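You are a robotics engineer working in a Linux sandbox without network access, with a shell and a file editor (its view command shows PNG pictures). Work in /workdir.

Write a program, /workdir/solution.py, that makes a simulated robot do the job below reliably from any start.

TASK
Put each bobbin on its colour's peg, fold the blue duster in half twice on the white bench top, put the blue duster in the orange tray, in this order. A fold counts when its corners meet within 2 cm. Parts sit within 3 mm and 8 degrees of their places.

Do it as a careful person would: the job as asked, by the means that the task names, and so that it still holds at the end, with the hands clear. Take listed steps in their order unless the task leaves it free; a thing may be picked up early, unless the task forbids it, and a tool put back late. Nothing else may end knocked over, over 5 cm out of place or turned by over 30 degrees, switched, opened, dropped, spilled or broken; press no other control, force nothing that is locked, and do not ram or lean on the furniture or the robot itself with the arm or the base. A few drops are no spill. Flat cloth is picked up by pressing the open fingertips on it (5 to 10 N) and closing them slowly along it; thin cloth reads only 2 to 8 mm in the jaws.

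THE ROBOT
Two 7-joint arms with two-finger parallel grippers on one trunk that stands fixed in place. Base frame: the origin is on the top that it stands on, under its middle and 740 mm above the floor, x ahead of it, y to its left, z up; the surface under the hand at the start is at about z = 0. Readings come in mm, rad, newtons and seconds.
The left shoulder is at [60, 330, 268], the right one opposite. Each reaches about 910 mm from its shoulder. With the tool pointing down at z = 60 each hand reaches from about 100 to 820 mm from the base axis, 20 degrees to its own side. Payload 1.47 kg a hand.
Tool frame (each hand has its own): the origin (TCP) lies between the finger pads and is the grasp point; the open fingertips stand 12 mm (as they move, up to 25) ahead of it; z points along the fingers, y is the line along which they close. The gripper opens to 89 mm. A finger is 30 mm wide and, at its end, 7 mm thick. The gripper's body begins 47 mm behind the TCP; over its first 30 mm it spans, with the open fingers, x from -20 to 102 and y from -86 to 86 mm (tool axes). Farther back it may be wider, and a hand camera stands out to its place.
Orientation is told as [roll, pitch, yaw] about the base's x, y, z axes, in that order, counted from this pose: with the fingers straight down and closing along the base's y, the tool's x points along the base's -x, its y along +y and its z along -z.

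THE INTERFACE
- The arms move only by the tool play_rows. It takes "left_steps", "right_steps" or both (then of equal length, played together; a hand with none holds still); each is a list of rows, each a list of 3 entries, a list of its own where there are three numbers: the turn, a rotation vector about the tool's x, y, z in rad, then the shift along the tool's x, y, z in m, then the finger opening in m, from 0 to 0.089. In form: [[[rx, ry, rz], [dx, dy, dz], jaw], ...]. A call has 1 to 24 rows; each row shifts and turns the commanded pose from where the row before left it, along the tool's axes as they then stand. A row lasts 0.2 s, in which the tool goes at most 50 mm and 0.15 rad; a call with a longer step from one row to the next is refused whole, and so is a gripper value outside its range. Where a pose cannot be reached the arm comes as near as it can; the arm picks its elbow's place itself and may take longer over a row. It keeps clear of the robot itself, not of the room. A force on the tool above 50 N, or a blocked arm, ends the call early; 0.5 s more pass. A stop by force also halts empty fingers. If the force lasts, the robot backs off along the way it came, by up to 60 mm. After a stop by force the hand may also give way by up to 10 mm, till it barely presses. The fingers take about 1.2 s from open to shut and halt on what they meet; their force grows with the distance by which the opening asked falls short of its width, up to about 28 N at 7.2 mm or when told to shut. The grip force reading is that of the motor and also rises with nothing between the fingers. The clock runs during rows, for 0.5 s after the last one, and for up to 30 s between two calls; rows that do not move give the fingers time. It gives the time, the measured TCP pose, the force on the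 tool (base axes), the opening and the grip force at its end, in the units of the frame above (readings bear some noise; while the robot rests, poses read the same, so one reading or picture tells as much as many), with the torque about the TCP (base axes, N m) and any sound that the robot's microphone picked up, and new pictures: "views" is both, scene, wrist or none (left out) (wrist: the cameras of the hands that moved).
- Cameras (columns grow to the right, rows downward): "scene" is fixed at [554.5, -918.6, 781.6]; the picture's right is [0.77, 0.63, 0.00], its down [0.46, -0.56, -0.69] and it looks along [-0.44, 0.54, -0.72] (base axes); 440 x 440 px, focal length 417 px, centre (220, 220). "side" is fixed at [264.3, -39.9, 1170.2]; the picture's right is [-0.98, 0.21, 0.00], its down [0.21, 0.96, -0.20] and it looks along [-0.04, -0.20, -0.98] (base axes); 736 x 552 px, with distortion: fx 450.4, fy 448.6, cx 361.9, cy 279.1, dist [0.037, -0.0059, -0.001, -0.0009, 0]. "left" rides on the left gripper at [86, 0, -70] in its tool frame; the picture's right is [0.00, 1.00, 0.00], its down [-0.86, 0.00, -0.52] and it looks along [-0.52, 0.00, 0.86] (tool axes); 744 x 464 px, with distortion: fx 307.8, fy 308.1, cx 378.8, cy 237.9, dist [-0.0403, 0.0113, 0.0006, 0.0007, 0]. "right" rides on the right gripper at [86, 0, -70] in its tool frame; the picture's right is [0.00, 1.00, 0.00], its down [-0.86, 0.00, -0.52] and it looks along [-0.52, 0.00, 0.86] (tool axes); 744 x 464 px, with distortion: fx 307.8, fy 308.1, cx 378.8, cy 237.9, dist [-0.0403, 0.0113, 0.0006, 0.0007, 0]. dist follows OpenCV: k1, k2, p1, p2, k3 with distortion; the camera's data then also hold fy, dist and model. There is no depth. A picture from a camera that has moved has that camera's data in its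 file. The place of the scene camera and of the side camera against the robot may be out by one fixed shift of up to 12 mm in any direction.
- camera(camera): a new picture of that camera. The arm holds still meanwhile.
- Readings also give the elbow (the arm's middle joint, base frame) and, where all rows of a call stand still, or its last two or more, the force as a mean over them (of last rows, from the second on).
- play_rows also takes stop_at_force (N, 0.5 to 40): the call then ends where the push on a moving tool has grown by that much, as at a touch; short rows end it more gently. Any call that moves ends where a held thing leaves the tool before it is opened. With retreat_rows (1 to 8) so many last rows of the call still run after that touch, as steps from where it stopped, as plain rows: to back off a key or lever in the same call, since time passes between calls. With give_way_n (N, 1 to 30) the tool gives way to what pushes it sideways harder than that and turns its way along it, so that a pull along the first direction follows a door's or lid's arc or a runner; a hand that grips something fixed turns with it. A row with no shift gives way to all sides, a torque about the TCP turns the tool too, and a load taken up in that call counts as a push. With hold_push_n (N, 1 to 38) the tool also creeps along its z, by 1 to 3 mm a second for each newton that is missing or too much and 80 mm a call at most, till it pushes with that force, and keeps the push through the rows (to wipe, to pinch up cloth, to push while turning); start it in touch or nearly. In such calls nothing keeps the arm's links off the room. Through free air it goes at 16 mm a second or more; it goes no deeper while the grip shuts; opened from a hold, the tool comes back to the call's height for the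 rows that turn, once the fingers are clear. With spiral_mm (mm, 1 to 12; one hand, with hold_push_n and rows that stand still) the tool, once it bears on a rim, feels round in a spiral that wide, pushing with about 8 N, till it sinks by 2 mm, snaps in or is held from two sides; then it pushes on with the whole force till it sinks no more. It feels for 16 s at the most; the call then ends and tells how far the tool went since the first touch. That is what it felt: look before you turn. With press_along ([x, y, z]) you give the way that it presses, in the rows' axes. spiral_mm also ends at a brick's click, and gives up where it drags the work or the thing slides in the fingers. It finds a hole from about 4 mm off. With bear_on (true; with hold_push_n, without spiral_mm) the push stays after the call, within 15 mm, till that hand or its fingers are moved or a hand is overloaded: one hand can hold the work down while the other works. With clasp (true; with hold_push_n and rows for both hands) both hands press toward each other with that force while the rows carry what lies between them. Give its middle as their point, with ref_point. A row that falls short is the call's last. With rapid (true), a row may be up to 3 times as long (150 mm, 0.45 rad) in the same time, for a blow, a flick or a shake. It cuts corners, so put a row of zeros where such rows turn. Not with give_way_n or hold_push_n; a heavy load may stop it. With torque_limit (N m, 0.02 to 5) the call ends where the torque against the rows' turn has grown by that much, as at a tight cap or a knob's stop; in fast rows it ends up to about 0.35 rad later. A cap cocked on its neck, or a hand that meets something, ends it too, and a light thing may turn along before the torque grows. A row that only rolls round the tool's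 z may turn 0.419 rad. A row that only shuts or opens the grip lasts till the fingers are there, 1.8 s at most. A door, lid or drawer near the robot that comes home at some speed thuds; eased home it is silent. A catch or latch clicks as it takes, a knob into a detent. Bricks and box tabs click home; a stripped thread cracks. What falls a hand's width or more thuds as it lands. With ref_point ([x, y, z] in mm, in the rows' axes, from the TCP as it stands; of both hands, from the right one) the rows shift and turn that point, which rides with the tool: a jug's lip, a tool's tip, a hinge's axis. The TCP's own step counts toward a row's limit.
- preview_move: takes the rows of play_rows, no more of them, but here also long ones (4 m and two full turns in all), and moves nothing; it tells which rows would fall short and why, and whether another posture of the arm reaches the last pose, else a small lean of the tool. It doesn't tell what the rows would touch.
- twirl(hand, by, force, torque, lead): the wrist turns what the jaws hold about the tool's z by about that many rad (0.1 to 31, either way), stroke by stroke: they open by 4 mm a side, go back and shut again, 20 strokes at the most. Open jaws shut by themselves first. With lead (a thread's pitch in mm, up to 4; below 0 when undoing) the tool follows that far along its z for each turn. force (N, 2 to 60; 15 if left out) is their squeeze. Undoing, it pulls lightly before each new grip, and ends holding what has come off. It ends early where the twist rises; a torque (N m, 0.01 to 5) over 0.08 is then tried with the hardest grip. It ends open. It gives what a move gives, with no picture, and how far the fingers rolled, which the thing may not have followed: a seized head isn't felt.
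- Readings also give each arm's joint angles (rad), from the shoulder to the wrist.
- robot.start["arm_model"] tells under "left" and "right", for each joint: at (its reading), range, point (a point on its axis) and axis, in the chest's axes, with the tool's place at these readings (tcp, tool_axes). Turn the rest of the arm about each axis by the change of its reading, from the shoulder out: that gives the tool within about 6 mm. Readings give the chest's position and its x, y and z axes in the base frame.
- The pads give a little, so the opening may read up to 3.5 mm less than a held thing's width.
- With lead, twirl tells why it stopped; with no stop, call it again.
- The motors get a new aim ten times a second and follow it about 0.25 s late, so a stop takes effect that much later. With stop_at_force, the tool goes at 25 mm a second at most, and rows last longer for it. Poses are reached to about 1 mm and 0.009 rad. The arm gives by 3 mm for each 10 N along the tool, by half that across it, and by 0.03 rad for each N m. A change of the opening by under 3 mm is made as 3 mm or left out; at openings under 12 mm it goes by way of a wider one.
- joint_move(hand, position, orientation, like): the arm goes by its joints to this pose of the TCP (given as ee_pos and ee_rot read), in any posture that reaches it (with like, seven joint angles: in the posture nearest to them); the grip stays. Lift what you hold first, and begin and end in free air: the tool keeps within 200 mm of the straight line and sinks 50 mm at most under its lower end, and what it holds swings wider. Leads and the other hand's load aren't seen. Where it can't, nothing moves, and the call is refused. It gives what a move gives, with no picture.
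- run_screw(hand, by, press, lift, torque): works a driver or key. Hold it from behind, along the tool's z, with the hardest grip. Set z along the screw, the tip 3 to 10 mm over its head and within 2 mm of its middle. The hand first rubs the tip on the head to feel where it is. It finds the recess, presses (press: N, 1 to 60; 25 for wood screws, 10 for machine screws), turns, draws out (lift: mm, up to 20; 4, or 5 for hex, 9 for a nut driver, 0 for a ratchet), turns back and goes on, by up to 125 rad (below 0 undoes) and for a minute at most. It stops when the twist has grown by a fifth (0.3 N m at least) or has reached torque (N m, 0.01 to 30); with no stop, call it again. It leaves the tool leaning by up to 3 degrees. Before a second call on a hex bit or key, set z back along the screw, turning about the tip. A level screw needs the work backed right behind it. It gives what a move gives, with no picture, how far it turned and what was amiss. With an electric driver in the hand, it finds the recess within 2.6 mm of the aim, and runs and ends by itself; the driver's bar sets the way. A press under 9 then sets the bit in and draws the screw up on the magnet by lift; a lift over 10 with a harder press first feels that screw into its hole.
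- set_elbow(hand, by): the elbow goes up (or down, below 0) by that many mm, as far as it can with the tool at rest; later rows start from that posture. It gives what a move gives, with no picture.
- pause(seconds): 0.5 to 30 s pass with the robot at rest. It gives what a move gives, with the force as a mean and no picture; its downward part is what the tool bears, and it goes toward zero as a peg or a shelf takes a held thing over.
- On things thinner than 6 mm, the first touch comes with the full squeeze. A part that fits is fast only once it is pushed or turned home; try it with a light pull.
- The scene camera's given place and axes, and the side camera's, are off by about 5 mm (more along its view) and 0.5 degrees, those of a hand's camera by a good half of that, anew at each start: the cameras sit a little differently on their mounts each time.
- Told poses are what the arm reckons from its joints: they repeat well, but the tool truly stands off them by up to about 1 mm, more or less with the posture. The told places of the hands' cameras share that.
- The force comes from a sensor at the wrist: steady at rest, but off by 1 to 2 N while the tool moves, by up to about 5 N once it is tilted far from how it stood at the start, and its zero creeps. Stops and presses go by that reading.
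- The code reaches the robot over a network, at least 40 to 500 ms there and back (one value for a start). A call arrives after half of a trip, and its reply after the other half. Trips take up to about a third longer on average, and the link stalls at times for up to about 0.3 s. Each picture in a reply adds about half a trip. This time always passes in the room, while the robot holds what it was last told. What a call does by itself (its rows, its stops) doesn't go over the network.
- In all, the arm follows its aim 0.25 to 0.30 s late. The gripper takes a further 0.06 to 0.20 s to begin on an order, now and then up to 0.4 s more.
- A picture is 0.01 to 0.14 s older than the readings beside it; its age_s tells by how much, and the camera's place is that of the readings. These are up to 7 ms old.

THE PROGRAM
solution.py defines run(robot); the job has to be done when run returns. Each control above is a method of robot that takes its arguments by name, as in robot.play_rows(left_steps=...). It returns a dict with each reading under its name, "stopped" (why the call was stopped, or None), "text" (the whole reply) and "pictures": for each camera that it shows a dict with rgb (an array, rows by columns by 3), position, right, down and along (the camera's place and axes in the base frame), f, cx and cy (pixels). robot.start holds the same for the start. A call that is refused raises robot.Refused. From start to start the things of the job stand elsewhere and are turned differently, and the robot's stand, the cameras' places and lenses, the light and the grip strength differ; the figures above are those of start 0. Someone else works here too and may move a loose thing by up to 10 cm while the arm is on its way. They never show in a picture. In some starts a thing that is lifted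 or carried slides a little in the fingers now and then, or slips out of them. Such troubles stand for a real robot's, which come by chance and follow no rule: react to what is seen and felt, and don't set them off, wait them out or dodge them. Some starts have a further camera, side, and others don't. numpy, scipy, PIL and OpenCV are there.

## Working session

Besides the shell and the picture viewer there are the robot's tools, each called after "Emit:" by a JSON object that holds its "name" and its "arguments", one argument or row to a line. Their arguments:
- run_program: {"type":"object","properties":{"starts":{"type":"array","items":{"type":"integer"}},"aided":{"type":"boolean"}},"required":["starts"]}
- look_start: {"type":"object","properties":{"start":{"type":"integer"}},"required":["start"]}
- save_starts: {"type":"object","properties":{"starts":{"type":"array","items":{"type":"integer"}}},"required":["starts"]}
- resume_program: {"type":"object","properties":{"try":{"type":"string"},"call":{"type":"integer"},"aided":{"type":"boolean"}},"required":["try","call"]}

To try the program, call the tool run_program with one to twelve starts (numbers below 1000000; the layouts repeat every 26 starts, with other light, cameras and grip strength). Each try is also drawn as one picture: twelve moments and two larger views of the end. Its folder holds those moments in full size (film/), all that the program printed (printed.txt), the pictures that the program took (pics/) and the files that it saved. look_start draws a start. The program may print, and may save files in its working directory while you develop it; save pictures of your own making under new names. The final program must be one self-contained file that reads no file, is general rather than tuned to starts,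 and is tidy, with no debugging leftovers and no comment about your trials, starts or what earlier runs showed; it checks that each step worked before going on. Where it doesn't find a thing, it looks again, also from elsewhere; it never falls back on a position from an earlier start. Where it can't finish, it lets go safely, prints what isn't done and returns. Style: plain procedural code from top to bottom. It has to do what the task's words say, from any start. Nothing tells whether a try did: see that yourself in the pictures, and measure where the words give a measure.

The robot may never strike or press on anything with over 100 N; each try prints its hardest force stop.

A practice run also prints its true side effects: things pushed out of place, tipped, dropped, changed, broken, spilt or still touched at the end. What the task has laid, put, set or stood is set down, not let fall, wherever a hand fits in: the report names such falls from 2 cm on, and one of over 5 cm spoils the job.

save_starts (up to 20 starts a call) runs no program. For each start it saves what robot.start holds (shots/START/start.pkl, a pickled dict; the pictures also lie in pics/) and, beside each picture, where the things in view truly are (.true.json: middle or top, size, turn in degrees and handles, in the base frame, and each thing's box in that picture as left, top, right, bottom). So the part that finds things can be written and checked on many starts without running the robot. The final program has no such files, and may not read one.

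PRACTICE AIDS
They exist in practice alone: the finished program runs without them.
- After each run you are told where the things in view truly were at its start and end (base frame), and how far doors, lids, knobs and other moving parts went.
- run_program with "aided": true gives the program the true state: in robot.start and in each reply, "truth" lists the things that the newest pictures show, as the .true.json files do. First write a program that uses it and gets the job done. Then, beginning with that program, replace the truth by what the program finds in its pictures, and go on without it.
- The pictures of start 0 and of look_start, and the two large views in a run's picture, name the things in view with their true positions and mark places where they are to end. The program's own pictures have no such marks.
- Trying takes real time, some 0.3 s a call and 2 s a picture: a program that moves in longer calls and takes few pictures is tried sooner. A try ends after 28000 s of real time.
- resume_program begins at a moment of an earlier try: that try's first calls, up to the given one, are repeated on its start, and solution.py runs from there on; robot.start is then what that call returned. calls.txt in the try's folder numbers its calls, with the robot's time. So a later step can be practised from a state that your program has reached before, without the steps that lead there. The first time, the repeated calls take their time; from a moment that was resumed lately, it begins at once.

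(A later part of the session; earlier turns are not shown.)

```bash
cd /workdir && wc -l src/*.py && cat src/00_head.py src/10_arm.py
```

```text
   86 src/00_head.py
  233 src/10_arm.py
  307 src/20_see.py
  409 src/30_bobbins.py
  139 src/40_cloth_see.py
  339 src/50_cloth.py
  201 src/60_fold.py
   34 src/90_main.py
 1748 total
"""Bobbins onto their pegs, then the duster is spread, folded twice and laid in the tray.

Lengths are in mm and angles in degrees, in the base frame, unless a name says otherwise.
"""
import itertools

import cv2
import numpy as np
from scipy import ndimage
from scipy.optimize import least_squares, linear_sum_assignment
from scipy.spatial.transform import Rotation

HANDS = ("left", "right")
DOWN = np.diag([-1.0, 1.0, -1.0])
UP = np.array([0.0, 0.0, 1.0])
OPEN = 89.0

COLOURS = ("red", "yellow", "green", "blue", "white", "black")
HUES = {"red": (0, 17), "copper": (-37, 14), "yellow": (-80, 17), "green": (-141, 22), "blue": (122, 24)}
BOBBIN_RADIUS, BOBBIN_HEIGHT, BORE_RADIUS, WINDING_RADIUS = 20.5, 46.0, 5.0, 18.0
PLATE_TOP, PEG_TOP, DISC_RADIUS = 10.0, 48.0, 28.0
PEG_GRID = np.array([(u, v) for v in (-34.0, 34.0) for u in (-68.0, 0.0, 68.0)])
PLATE_HALF = np.array([104.0, 70.0])
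GRIP_HEIGHT, SKIM, HOVER = 43.0, 10.0, 118.0
BENCH_DEPTH = 680.0
MAP_CORNER, MAP_CELL = np.array([-250.0, -950.0]), 5.0
TRAY_HALF, TRAY_FLOOR, TRAY_RIM = 136.0, 4.0, 28.0
ALONG_STRIPES, ACROSS_STRIPES, DUSTER = 391.0, 377.0, 384.0
FINGER_REACH, PINCH_JAW = 25.0, 60.0
JUT, BITE, ASIDE, BOW = 24.0, 19.0, 17.0, 45.0
TUNE = {"end jaws": (42.0, 58.0), "push": 7, "stop": 6.0, "jaw1": 64.0, "jaw2": 68.0, "gathered": 29.0, "release": 45.0, "rounds": 20,
        "slack": 25, "spread": ((-35, 305), (0, 300), (125, 265), (242, 170), (275, 100), (280, 25))}

now = {}


class GiveUp(Exception):
    """A step cannot be finished."""


# ---------------------------------------------------------------- geometry

def vec(*values):
    return np.array(values, float)


def at(xy, z):
    return vec(xy[0], xy[1], z)


def norm(v):
    return float(np.linalg.norm(v))


def unit(v):
    return v / max(norm(v), 1e-9)


def heading(v):
    return float(np.degrees(np.arctan2(v[1], v[0])))


def toward(angle):
    return vec(np.cos(np.radians(angle)), np.sin(np.radians(angle)))


def across(v):
    return vec(-v[1], v[0])


def wrap(angle):
    return (angle + 180.0) % 360.0 - 180.0


def plane_turn(angle):
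    return np.array([toward(angle), toward(angle + 90.0)]).T


def pointing(yaw, pitch=0.0, roll=0.0):
    """Tool axes; with a positive pitch the fingers lean toward the camera's side and lift it."""
    return Rotation.from_euler("xyz", [roll, pitch, yaw], degrees=True).as_matrix() @ DOWN


def turn_between(a, b):
    return Rotation.from_matrix(a.T @ b).as_rotvec()


# ---------------------------------------------------------------- arm model

def spin(axis, angle):
    k = np.array([[0, -axis[2], axis[1]], [axis[2], 0, -axis[0]], [-axis[1], axis[0], 0]])
    return np.eye(3) + np.sin(angle) * k + (1 - np.cos(angle)) * (k @ k)


def read_arm_model(start):
    for hand in HANDS:
        told = start["arm_model"][hand]
        axes = np.array(told["axis"], float)
        now[hand + " arm"] = {
            "at": np.array(told["at"]), "range": np.array(told["range"]), "point": np.array(told["point"]),
            "axis": axes / np.linalg.norm(axes, axis=1, keepdims=True), "tcp": np.array(told["tcp"]),
            "tool": np.array(told["tool_axes"]).T, "chest": np.array(start["chest position"], float)}


def foot(hand):
    """Where the arm stands on the bench."""
    return now[hand + " arm"]["point"][0][:2]


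def forward(hand, joints):
    """Tool place, tool axes, and each joint's point and axis."""
    arm = now[hand + " arm"]
    turn, shift, points, axes = np.eye(3), arm["chest"], [], []
    for axis, point, change in zip(arm["axis"], arm["point"], joints - arm["at"]):
        points.append(turn @ point + shift)
        axes.append(turn @ axis)
        step = spin(axis, change)
        shift = shift + turn @ (point - step @ point)
        turn = turn @ step
    return turn @ arm["tcp"] + shift, turn @ arm["tool"], np.array(points), np.array(axes)


def inverse(hand, place, axes, seed):
    """Joint angles for a pose, with the elbow swung as in the seed; None if out of reach."""
    joints, free = np.array(seed, float), [0, 1, 3, 4, 5, 6]
    limits = now[hand + " arm"]["range"]
    for _ in range(25):
        tcp, tool, points, joint_axes = forward(hand, joints)
        sine = np.cross(tool.T, axes.T).sum(axis=0) / 2
        twist = sine if np.trace(tool.T @ axes) > 2 else tool @ turn_between(tool, axes)
        error = np.concatenate([(place - tcp) / 300, twist])
        if norm(error) < 1e-3:
            joints = (joints + np.pi) % (2 * np.pi) - np.pi
            inside = np.all(joints > limits[:, 0] + 0.02) and np.all(joints < limits[:, 1] - 0.02)
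            return joints if inside else None
        jacobian = np.vstack([np.cross(joint_axes, tcp - points).T / 300, joint_axes.T])[:, free]
        step = jacobian.T @ np.linalg.solve(jacobian @ jacobian.T + 1e-3 * np.eye(6), error)
        joints[free] += step * min(1.0, 0.5 / np.abs(step).max())
    return None


HAND_BALLS = np.array([(0, 0, -115, 45), (0, 35, -70, 32), (0, -35, -70, 32), (86, 0, -82, 27), (50, 0, -115, 22),
                       (0, 42, -35, 20), (0, -42, -35, 20), (0, 22, 5, 17), (0, -22, 5, 17)], float)


def arm_balls(hand, joints):
    """Balls (x, y, z, radius) round the arm; the last ones, from the wrist on, make up the hand."""
    tcp, tool, points, axes = forward(hand, joints)
    shoulder, upper, elbow, wrist, flange = points[[0, 2, 3, 4, 6]]
    links = [((shoulder + upper) / 2, 65), (upper, 58), (elbow + 55 * axes[3], 65), (elbow - 55 * axes[3], 65),
             (0.7 * elbow + 0.3 * wrist, 62), (0.35 * elbow + 0.65 * wrist, 62),
             (wrist, 62), (flange - 90 * tool[:, 2], 50), (flange - 20 * tool[:, 2], 46)]
    links = np.array([(*centre, radius) for centre, radius in links])
    return np.vstack([links, np.column_stack([HAND_BALLS[:, :3] @ tool.T + tcp, HAND_BALLS[:, 3]])])


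TRUNK_BALLS = np.array([(0, 0, 30, 52), (35, 0, 105, 36), (-20, 0, 105, 36), (-75, 0, 115, 38), (-140, 0, 960, 110)]
                       + [(-(z - 100) / 6, 0, z, 22) for z in range(130, 900, 30)], float)


def gap_between(a, b):
    return float((np.linalg.norm(a[:, None, :3] - b[None, :, :3], axis=2) - a[:, None, 3] - b[None, :, 3]).min())


def clearance(hand, joints, other=None):
    """Least distance from the arm to the wall, the trunk, its own column and the other arm."""
    balls = arm_balls(hand, joints)
    column = np.array([(*foot(hand), z, 50) for z in (20, 60, 100, 140, 180)] + [(*foot(hand), 260, 46)])
    off_bench = np.maximum(balls[:12, 2], balls[:12, 0] - now["front"]) - balls[:12, 3]
    gaps = [(balls[:, 0] - balls[:, 3]).min() - (now["front"] - BENCH_DEPTH) - 5,
            gap_between(balls, TRUNK_BALLS), gap_between(balls[6:], column), off_bench.min()]
    if other is not None:
        gaps.append(gap_between(balls, other))
    return min(gaps)


def other_hand(hand):
    return HANDS[hand == "left"]


def other_balls(hand):
    return arm_balls(other_hand(hand), joints_of(other_hand(hand)))


def unfolded(joints):
    """Whether the arm is open enough for its elbow to swing either way, as it may in rows."""
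    return joints[1] > -0.6 and joints[3] < 2.9


def posture(hand, place, axes, other=None, margin=8.0):
    """A clear elbow-up posture for a pose, or None."""
    sense = now[hand + " arm"]["axis"][0][2]
    azimuth = heading((place - 200 * axes[:, 2])[:2] - foot(hand))
    roll = wrap(sense * (azimuth + 180 - heading(-across(axes[:2, 1]))))
    joints = inverse(hand, place, axes, vec(sense * np.radians(azimuth), -0.2, 0.0, 2.2, 0.0, 1.1, np.radians(roll)))
    return joints if joints is not None and clearance(hand, joints, other) > margin else None


# ---------------------------------------------------------------- moving

def place_of(hand):
    return np.array(now["reading"][hand + "_ee_pos"], float)


def axes_of(hand):
    return Rotation.from_euler("xyz", now["reading"][hand + "_ee_rot"]).as_matrix() @ DOWN


def joints_of(hand):
    return np.array(now["reading"][hand + "_joint angles"], float)


def gap_of(hand):
    return now["reading"][hand + "_finger_gap"]


def rows_along(hand, way, counts):
    """Rows through the way's (place, axes, opening) marks; None keeps a value."""
    place, axes, jaw, rows = place_of(hand), axes_of(hand), now[hand + " jaw"], []
    for (next_place, next_axes, next_jaw), count in zip(way, counts):
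        shift = np.zeros(3) if next_place is None else (next_place - place) / count
        turn = np.zeros(3) if next_axes is None else turn_between(axes, next_axes) / count
        for opening in np.linspace(jaw, jaw if next_jaw is None else next_jaw, count + 1)[1:]:
            rows.append([turn.tolist(), (axes.T @ shift / 1000).tolist(), float(opening) / 1000])
            place, axes, jaw = place + shift, axes @ Rotation.from_rotvec(turn).as_matrix(), opening
    return rows


def row_counts(ways, step, least):
    counts = np.full(len(next(iter(ways.values()))), least)
    for hand, way in ways.items():
        place, axes = place_of(hand), axes_of(hand)
        for i, (next_place, next_axes, _) in enumerate(way):
            next_place, next_axes = place if next_place is None else next_place, axes if next_axes is None else next_axes
            counts[i] = np.ceil(max(counts[i], norm(next_place - place) / step, norm(turn_between(axes, next_axes)) / 0.14))
            place, axes = next_place, next_axes
    return counts


def move(ways, step=45.0, least=1, **options):
    """Plays the hands' ways together. Returns why it was stopped, or None."""
    counts = row_counts(ways, step, least)
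    rows = {hand: rows_along(hand, way, counts) for hand, way in ways.items()}
    for first in range(0, counts.sum(), 24):
        steps = {hand + "_steps": rows[hand][first:first + 24] for hand in rows}
        now["reading"] = now["robot"].play_rows(**steps, **options)
        for hand in rows:
            now[hand + " jaw"] = steps[hand + "_steps"][-1][2] * 1000
        if now["reading"]["stopped"]:
            break
    return now["reading"]["stopped"]


def go(hand, place=None, axes=None, jaw=None, **options):
    return move({hand: [(place, axes, jaw)]}, **options)


def reachable(hand, way):
    """Whether the way can be played from where the hand is, with the arm clear."""
    joints = inverse(hand, *way[-1][:2], joints_of(hand))
    if joints is None or clearance(hand, joints) < 3:
        return False
    rows = rows_along(hand, way, [max(1, 20 // len(way))] * len(way))
    return "short" not in now["robot"].preview_move(**{hand + "_steps": rows})["text"]


def sweep_is_clear(hand, first, last, lowest):
    other = other_balls(hand)
    least = min(5.0, clearance(hand, first, other) - 2)
    for joints in np.linspace(first, last, int(np.abs(last - first).max() / 0.12) + 3)[1:-1]:
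        if clearance(hand, joints, other) < least or forward(hand, joints)[0][2] < lowest:
            return False
    return True


def travel(hand, place, axes, goal=None, lowest=None):
    """Takes the hand through free air to a pose, by its joints. Returns whether it got there."""
    other = other_balls(hand)
    goal = posture(hand, place, axes, other) if goal is None else goal
    if goal is None:
        return False
    first = joints_of(hand)
    lowest = min(place[2], place_of(hand)[2]) - 8 if lowest is None else lowest
    ends = []
    for joints in (first, goal):
        tcp, tool = forward(hand, joints)[:2]
        radial = tcp[:2] - foot(hand)
        detours = [at(foot(hand) + unit(radial) * reach, max(tcp[2], lowest) + lift) + vec(ahead, 0, 0)
                   for reach, lift, ahead in ((norm(radial), 70, 0), (360, 90, 0), (norm(radial), 70, 130), (330, 200, 100))]
        ends.append([q for q in (posture(hand, p, tool, other) for p in detours) if q is not None])
    routes = [[]] + [[q] for q in ends[0] + ends[1]] + [list(pair) for pair in itertools.product(*ends)]
    for route in routes:
        stations = [first] + route + [goal]
        if all(sweep_is_clear(hand, a, b, lowest) for a, b in zip(stations, stations[1:])):
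            if all(sweep(hand, a, b) for a, b in zip(stations, stations[1:])):
                return go(hand, place, axes) is None if norm(place_of(hand) - place) > 4 else True
            if norm(joints_of(hand) - first) > 0.05:
                return False
    return False


def sweep(hand, first, last):
    """Turns the joints evenly from one posture to another; rows take over where that is refused."""
    span = np.abs(last - first)[:6].max()
    tcp, tool = forward(hand, last)[:2]
    if span < 1.1:
        try:
            now["reading"] = now["robot"].joint_move(
                hand=hand, position=tcp.tolist(), like=last.tolist(),
                orientation=Rotation.from_matrix(tool @ DOWN).as_euler("xyz").tolist())
            trace("?sweep", now["reading"]["stopped"], tcp, np.round(joints_of(hand), 2).tolist())
            return not now["reading"]["stopped"]
        except now["robot"].Refused:
            trace("refused", hand, tcp, np.round(last, 2).tolist(), span)
            if span < 0.3:
                way = [(*forward(hand, joints)[:2], None) for joints in np.linspace(first, last, 4)[1:]]
                return reachable(hand, way) and not move({hand: way})
    middle = (first + last) / 2
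    return sweep(hand, first, middle) and sweep(hand, middle, last)
```

```bash
cd /workdir && cat src/60_fold.py src/90_main.py dev/y1.py dev/e9.py dev/e10.py
```

```text
# ---------------------------------------------------------------- folding

def within(tip, back, aside):
    """The point so far behind a corner, and so far in from the duster's side."""
    return tip + (-back, aside * np.sign(now["duster y"] - tip[1]))


def ends_seen(tips, reach):
    """The corner that each hand's camera sees near its tip; None if one is missing."""
    corners = {hand: corner_near(see_duster(look(hand)), tip, reach) for hand, tip in tips.items()}
    trace("ends", now["edge"], {hand: corner and (corner["tip"], corner["score"], corner["why"]) for hand, corner in corners.items()})
    cloth_log("ends")
    return {hand: corner["tip"] for hand, corner in corners.items()} if all(corners.values()) else None


def pressing(hand, tip, z):
    """The pose of the nearly shut fingers over the cloth just behind a front corner."""
    return at(within(tip, 42, 20), z + FINGER_REACH), pointing(180 + 90 * side_of(hand)), 12.0


def bring_to_edge(tips):
    """Presses on front corners and draws them on till they jut out over the edge. Gives where they are then, or None."""
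    move({hand: [(None, None, 12.0)] for hand in tips})
    if not all(travel(hand, *pressing(hand, tips[hand], 90)[:2]) for hand in HANDS[::-1] if hand in tips):
        return None
    tips = ends_seen(tips, 40)
    for _ in range(2):
        if not tips:
            break
        move({hand: [pressing(hand, tip, 26)] for hand, tip in tips.items()}, 20.0)
        move({hand: [pressing(hand, tip, -3)] for hand, tip in tips.items()}, 5.0, stop_at_force=2)
        move({hand: [(None, None, None)] for hand in tips}, least=3, hold_push_n=3)
        tips = {hand: vec(now["edge"] + JUT, tip[1]) for hand, tip in tips.items()}
        move({hand: [pressing(hand, tip, grip_of(hand)[2])] for hand, tip in tips.items()}, 6.0, hold_push_n=3)
        move({hand: [pressing(hand, tip, z) for z in (26, 90)] for hand, tip in tips.items()}, 20.0)
        tips = ends_seen(tips, 40)
        if tips and all(tip[0] > now["edge"] + JUT / 2 for tip in tips.values()):
            return {hand: vec(now["edge"] + JUT, tip[1]) for hand, tip in tips.items()}
    return None


def on_lower_finger(point, axes, jaw):
    """The tool's pose and opening that put the end of the lower finger's pad at a point."""
    reach = FINGER_REACH - 13 * (jaw / OPEN) ** 2.6
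    return point - reach * axes[:, 2] + jaw / 2 * np.sign(axes[2, 1]) * axes[:, 1], axes, jaw


def scooping_way(hand, tip):
    """How a hand brings a finger up under a corner that juts out, close by the edge, and shuts on it; or None."""
    x, y = within(tip, BITE, ASIDE)
    for slant in (10, 25, 35, 45):
        yaw, bow = 180 + (90 + slant) * side_of(hand), -BOW * side_of(hand)
        axes, face = pointing(yaw, 0, bow), now["edge"] + 4 + 15 * np.sin(np.radians(slant))
        way = [on_lower_finger(vec(*point), axes, jaw) for *point, jaw in (
            (face + 32, y, 40, 76), (face + 32, y, -32, 76), (face, y, -32, 76), (face, y, 7, 76),
            (x, y, 7, 76), (x, y, 7, 50), (x, y, 7, 25), (x, y, 7, 0), (x, y, 7, 0))]
        if posture(hand, way[1][0] + (12, 0, 0), axes) is not None:
            now[hand + " turn"] = vec(yaw, bow, 0)
            return way
    return None


def scoop(tips):
    """Takes jutting corners by their faces. Tells whether all are held."""
    ways = {hand: scooping_way(hand, tip) for hand, tip in tips.items()}
    move({hand: [(None, None, 76.0)] for hand in ways})
    if not all(way and travel(hand, *way[0][:2], lowest=60) for hand, way in ways.items()):
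        return False
    if move({hand: way[1:5] for hand, way in ways.items()}, stop_at_force=6):
        return False
    cloth_log("under")
    move({hand: way[5:] for hand, way in ways.items()}, least=3)
    cloth_log("scooped")
    return all(holds_cloth(hand) for hand in ways)


def scoop_front(tips):
    """Takes both front corners by their faces and lifts them. Gives half the distance of the hands, or None."""
    tips = bring_to_edge(tips)
    held = tips and scoop(tips) and carry({hand: [shifted(hand, -15, 0, 110) + (0, 0, 0, 0, 0, BOW)] for hand in HANDS}, 20.0)
    return (grip_of("left") - grip_of("right"))[1] / 2 if held else None


def slip_out():
    """Lifts the upper fingers, and draws the lower ones out from under what they hold."""
    for out in (0, 36):
        ways = {}
        for hand in HANDS:
            axes = axes_of(hand)
            end = place_of(hand) - on_lower_finger(np.zeros(3), axes, now[hand + " jaw"])[0]
            ways[hand] = [on_lower_finger(end - at(out * unit(axes[:2, 2]), 0), axes, 30.0)]
        move(ways, least=5)
    carry({hand: [shifted(hand, z=25), shifted(hand, 0, 90 * side_of(hand), 100)] for hand in HANDS})
    cloth_log("left")


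def lay_on(places, way, turns):
    """Brings the held corners down on their places, coming along a way and turning the hands, and lets go."""
    carry({hand: [(*(places[hand] - short * way), z, *(turns[hand] + share * (grip_of(hand)[3:] - turns[hand])))
                  for short, z, share in ((35, 60, 0.4), (8, 22, 0), (0, 11, 0))] for hand in HANDS}, 10.0)
    cloth_log("placed")
    slip_out()


def carry_hem(stations, y, half, step):
    """Takes the held hem through stations: how far behind the edge it is, and how high."""
    return carry({hand: [(now["edge"] - back, y + side_of(hand) * half, z, *grip_of(hand)[3:]) for back, z in stations]
                  for hand in HANDS}, step)


def front_corners(duster):
    """The tips of the two front corners, for the left and the right hand, if they are sharp and a whole side apart; else None."""
    corners = [corner for corner in duster["corners"] if corner["score"] > 0.3 and corner["tip"][0] > duster["middle"][0]]
    for left, right in itertools.permutations(corners, 2):
        span = left["tip"] - right["tip"]
        if DUSTER - 70 < span[1] and norm(span) < DUSTER + 25:
            return {"left": left["tip"], "right": right["tip"]}
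    return None


def fold_first(duster, tips):
    """Hangs the duster from its front corners, draws it in over the edge, and lays these corners on the free ones."""
    hang = 2 * DUSTER - side_along(duster, tips["left"] - tips["right"]) - BITE
    half = scoop_front(tips)
    y = now["duster y"] = min(beside_tray(0), -210)
    if not half or not carry_hem([(-45, hang + 30)], y, half - 2, 25.0):
        return False
    now["robot"].pause(seconds=2.0)
    cloth_log("hangs")
    if not carry_hem([(-55, hang - 120), (120, 230), (235, 240), (215, 165)], y, half - 2, 20.0):
        return False
    cloth_log("drawn")
    if not carry_hem([(170, 160), (115, 115)], y, half - 2, 14.0):
        return False
    tips = ends_seen({hand: vec(now["edge"] - 25, y + side_of(hand) * (half + ASIDE)) for hand in HANDS}, 70)
    if not tips:
        return False
    y = (tips["left"][1] + tips["right"][1]) / 2
    lay_on({hand: vec(tips[hand][0] - BITE, y + side_of(hand) * (half - 3)) for hand in HANDS}, vec(1, 0),
           {hand: grip_of(hand)[3:] * (1, 1, 0) for hand in HANDS})
    return True


def take_left_side(duster):
    """The right hand takes the two left corners, and the left hand the fold's end behind them. Gives the left hand's bite, or None."""
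    front_left, _, _, back_left = quadrangle_of(duster)
    stack = bring_to_edge({"right": front_left})
    if not stack or not scoop(stack) or not carry({"right": [shifted("right", front_left[0] - now["edge"] - JUT, 0, 6)]}, 8.0):
        return None
    now["left turn"] = vec(0, 0, 0)
    for jaw in TUNE["end jaws"]:
        go("left", jaw=jaw)
        end = travel("left", at(back_left + (10, 0), HOVER), pointing(0)) and ends_seen({"left": back_left}, 60)
        if end and pinch("left", end["left"] + (13, 5 - jaw / 2), vec(0, -1), 0, jaw, 8.0, jaw / 2):
            look("left")
            return jaw - 5
        look("left")
    return None


def fold_second(duster):
    """Lifts the left side of the halved duster, which draws the rest near, and turns it over onto the right side."""
    bite = take_left_side(duster)
    if not bite:
        return False
    top = min(now["tray"][1] - TRAY_HALF + 5, 10)
    left, right = grip_of("left"), grip_of("right")
    path = (((left[1] + top) / 2, 100, right[3:]), (top, 225, (150, 15, -35)), (top - 20, 165, (180, 0, -45)),
            (top - 65, 160, (210, -15, -35)), (top - 120, 115, (240, -30, -20)))
    if not carry({"left": [(left[0], y, z, 0) for y, z, _ in path],
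                  "right": [(right[0], y + (bite - ASIDE) * share, z, *turn) for (y, z, turn), share in zip(path, (0.7, 0, 0, -0.5, -0.7))]}, 16.0):
        return False
    now["duster y"] = top - 120
    tips = ends_seen({"left": vec(left[0] - 13, top - 230), "right": vec(right[0] + BITE, top - 230)}, 80)
    if not tips:
        return False
    lay_on({"left": tips["left"] + (13, 0.7 * bite), "right": within(tips["right"], BITE, ASIDE)}, vec(0, -1),
           {"left": vec(0, 3, 0), "right": vec(275, -BOW, 0)})
    return True


def lay_in_tray(duster):
    """Takes the folded duster by its front corners, sets its back down at the tray's back and lays it forward."""
    front_left, front_right, back_right, back_left = quadrangle_of(duster)
    depth = (front_left + front_right - back_left - back_right)[0] / 2 - BITE
    half = scoop_front({"left": front_left, "right": front_right})
    back = now["edge"] - (now["tray"][0] - TRAY_HALF + 30)
    if not half or not carry_hem([(60, depth + 70)], now["duster y"], half, 25.0):
        return False
    y = now["duster y"] = now["tray"][1]
    if not carry_hem([(back - 70, depth + 70), (back - 10, depth + 60)], y, half, 20.0):
        return False
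    now["robot"].pause(seconds=1.0)
    cloth_log("over tray")
    held = carry({hand: [(now["edge"] - back + (depth - 5) * cosine, y + side_of(hand) * half, TRAY_FLOOR + 10 + (depth - 15) * sine,
                          *grip_of(hand)[3:5], 20 + 25 * sine) for cosine, sine in map(toward, (85, 65, 45, 25, 10, 0))] for hand in HANDS}, 12.0)
    cloth_log("in tray")
    slip_out()
    return held


# ---------------------------------------------------------------- the job

def begin(robot):
    now.clear()
    now.update({"robot": robot, "reading": robot.start, "front": 500.0, "seated": [], "failed": [], "missed": [],
                "pairs in a row": 0, "tray": vec(300, 200, 0)})
    read_arm_model(robot.start)
    for hand in HANDS:
        now[hand + " jaw"], now[hand + " turn"], now[hand + " camera"] = min(gap_of(hand), OPEN), np.zeros(3), np.zeros(6)


def let_go_safely():
    for hand in HANDS:
        if holds_bobbin(hand):
            go(hand, at(place_of(hand), 22), step=4.0, stop_at_force=4)
            release_bobbin(hand, 70.0)
    if "holder" in now:
        put_down()


def run(robot):
    begin(robot)
    try:
        put_bobbins(survey())
        keep('bobbins')
        fold_duster()
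        print("Done: the bobbins are on their pegs, and the duster lies in the tray, folded twice.")
    except (GiveUp, robot.Refused) as reason:
        trace("GAVE UP", reason)
        undone = [f"the {colour} bobbin on its peg" for colour in COLOURS if colour not in now["seated"]]
        print(f"Stopped, as {reason}. Not done:", ", ".join(undone + ["the duster folded twice and in the tray"]))
        let_go_safely()
@guard
def run(robot):
    begin(robot); restore(); adopt()
    duster = find_duster(); tips = front_corners(duster); trace("tips", tips)
    ok = fold_first(duster, tips); trace("fold", ok)
    if not ok: return
    duster = find_duster(); keep("half"); trace("quad", quadrangle_of(duster).round().tolist())
    ok = fold_second(duster); trace("fold2", ok)
    if not ok: return
    duster = find_duster(); keep("quarter"); trace("quad", quadrangle_of(duster).round().tolist(), spread_true())
    trace("tray", lay_in_tray(duster))
    duster = find_duster(); trace("quad", quadrangle_of(duster).round().tolist(), spread_true())
def guard(f):
    def run(robot):
        try:
            f(robot)
        except Exception:
            import traceback
            trace("CRASH", traceback.format_exc())
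    return run
def adopt():
    for hand in HANDS:
        now[hand + " jaw"] = 0.0 if gap_of(hand) < 12 else min(gap_of(hand), OPEN)
        yaw = heading(-across(axes_of(hand)[:2, 1])); outward = heading(place_of(hand)[:2] - foot(hand)) + 180
        now[hand + " turn"] = vec(outward + wrap(yaw - outward), 0, 0)
def spread_true():
    c = np.array(_TRUTH['blue duster']['own_corners'], float)
    return round(max(norm((a - b)[:2]) for a in c for b in c)), round(max(norm(a - b) for a in c for b in c))
BUDGET = 3900
class TimeUp(Exception): pass
_keep = keep
def corner_view(tip, direction):
    park("right")
    for pitch, turn in itertools.product((-25, -12), (0, 25, -25, 45)):
        axes = pointing(direction + turn - 180, pitch)
        place = at(tip, 10) - 160 * unit(axes @ vec(-0.39, 0, 0.92)) - axes @ vec(86, 0, -70)
        if posture("left", place, axes) is not None and travel("left", at(place, 130), axes):
            go("left", place, axes, OPEN); look("left"); trace("OBLIQUE", _PIC[0], pitch, turn); return
def keep(tag):
    _keep(tag)
    if _time.time() - _T0 > BUDGET and tag.startswith("folds0"): raise TimeUp()
_is_folded = is_folded
def is_folded(duster, folds):
    ok = _is_folded(duster, folds)
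    trace("VERDICT", folds, ok, "pic", _PIC[0], "tray" if in_tray(duster) else "bench", spread_true())
    if folds == 2 and ok:
        q = quadrangle_of(duster)
        corner_view(*((q[1], -45) if in_tray(duster) else (q[2], -135))); park("left")
    return ok
@guard
def run(robot):
    begin(robot)
    try:
        put_bobbins(survey()); keep('bobbins')
    except GiveUp as reason:
        trace("GAVE UP", reason); let_go_safely()
    try:
        while True:
            fold_duster(); trace("DONE", spread_true())
            if _time.time() - _T0 > BUDGET - 900: break
    except TimeUp:
        trace("TIME UP")
```

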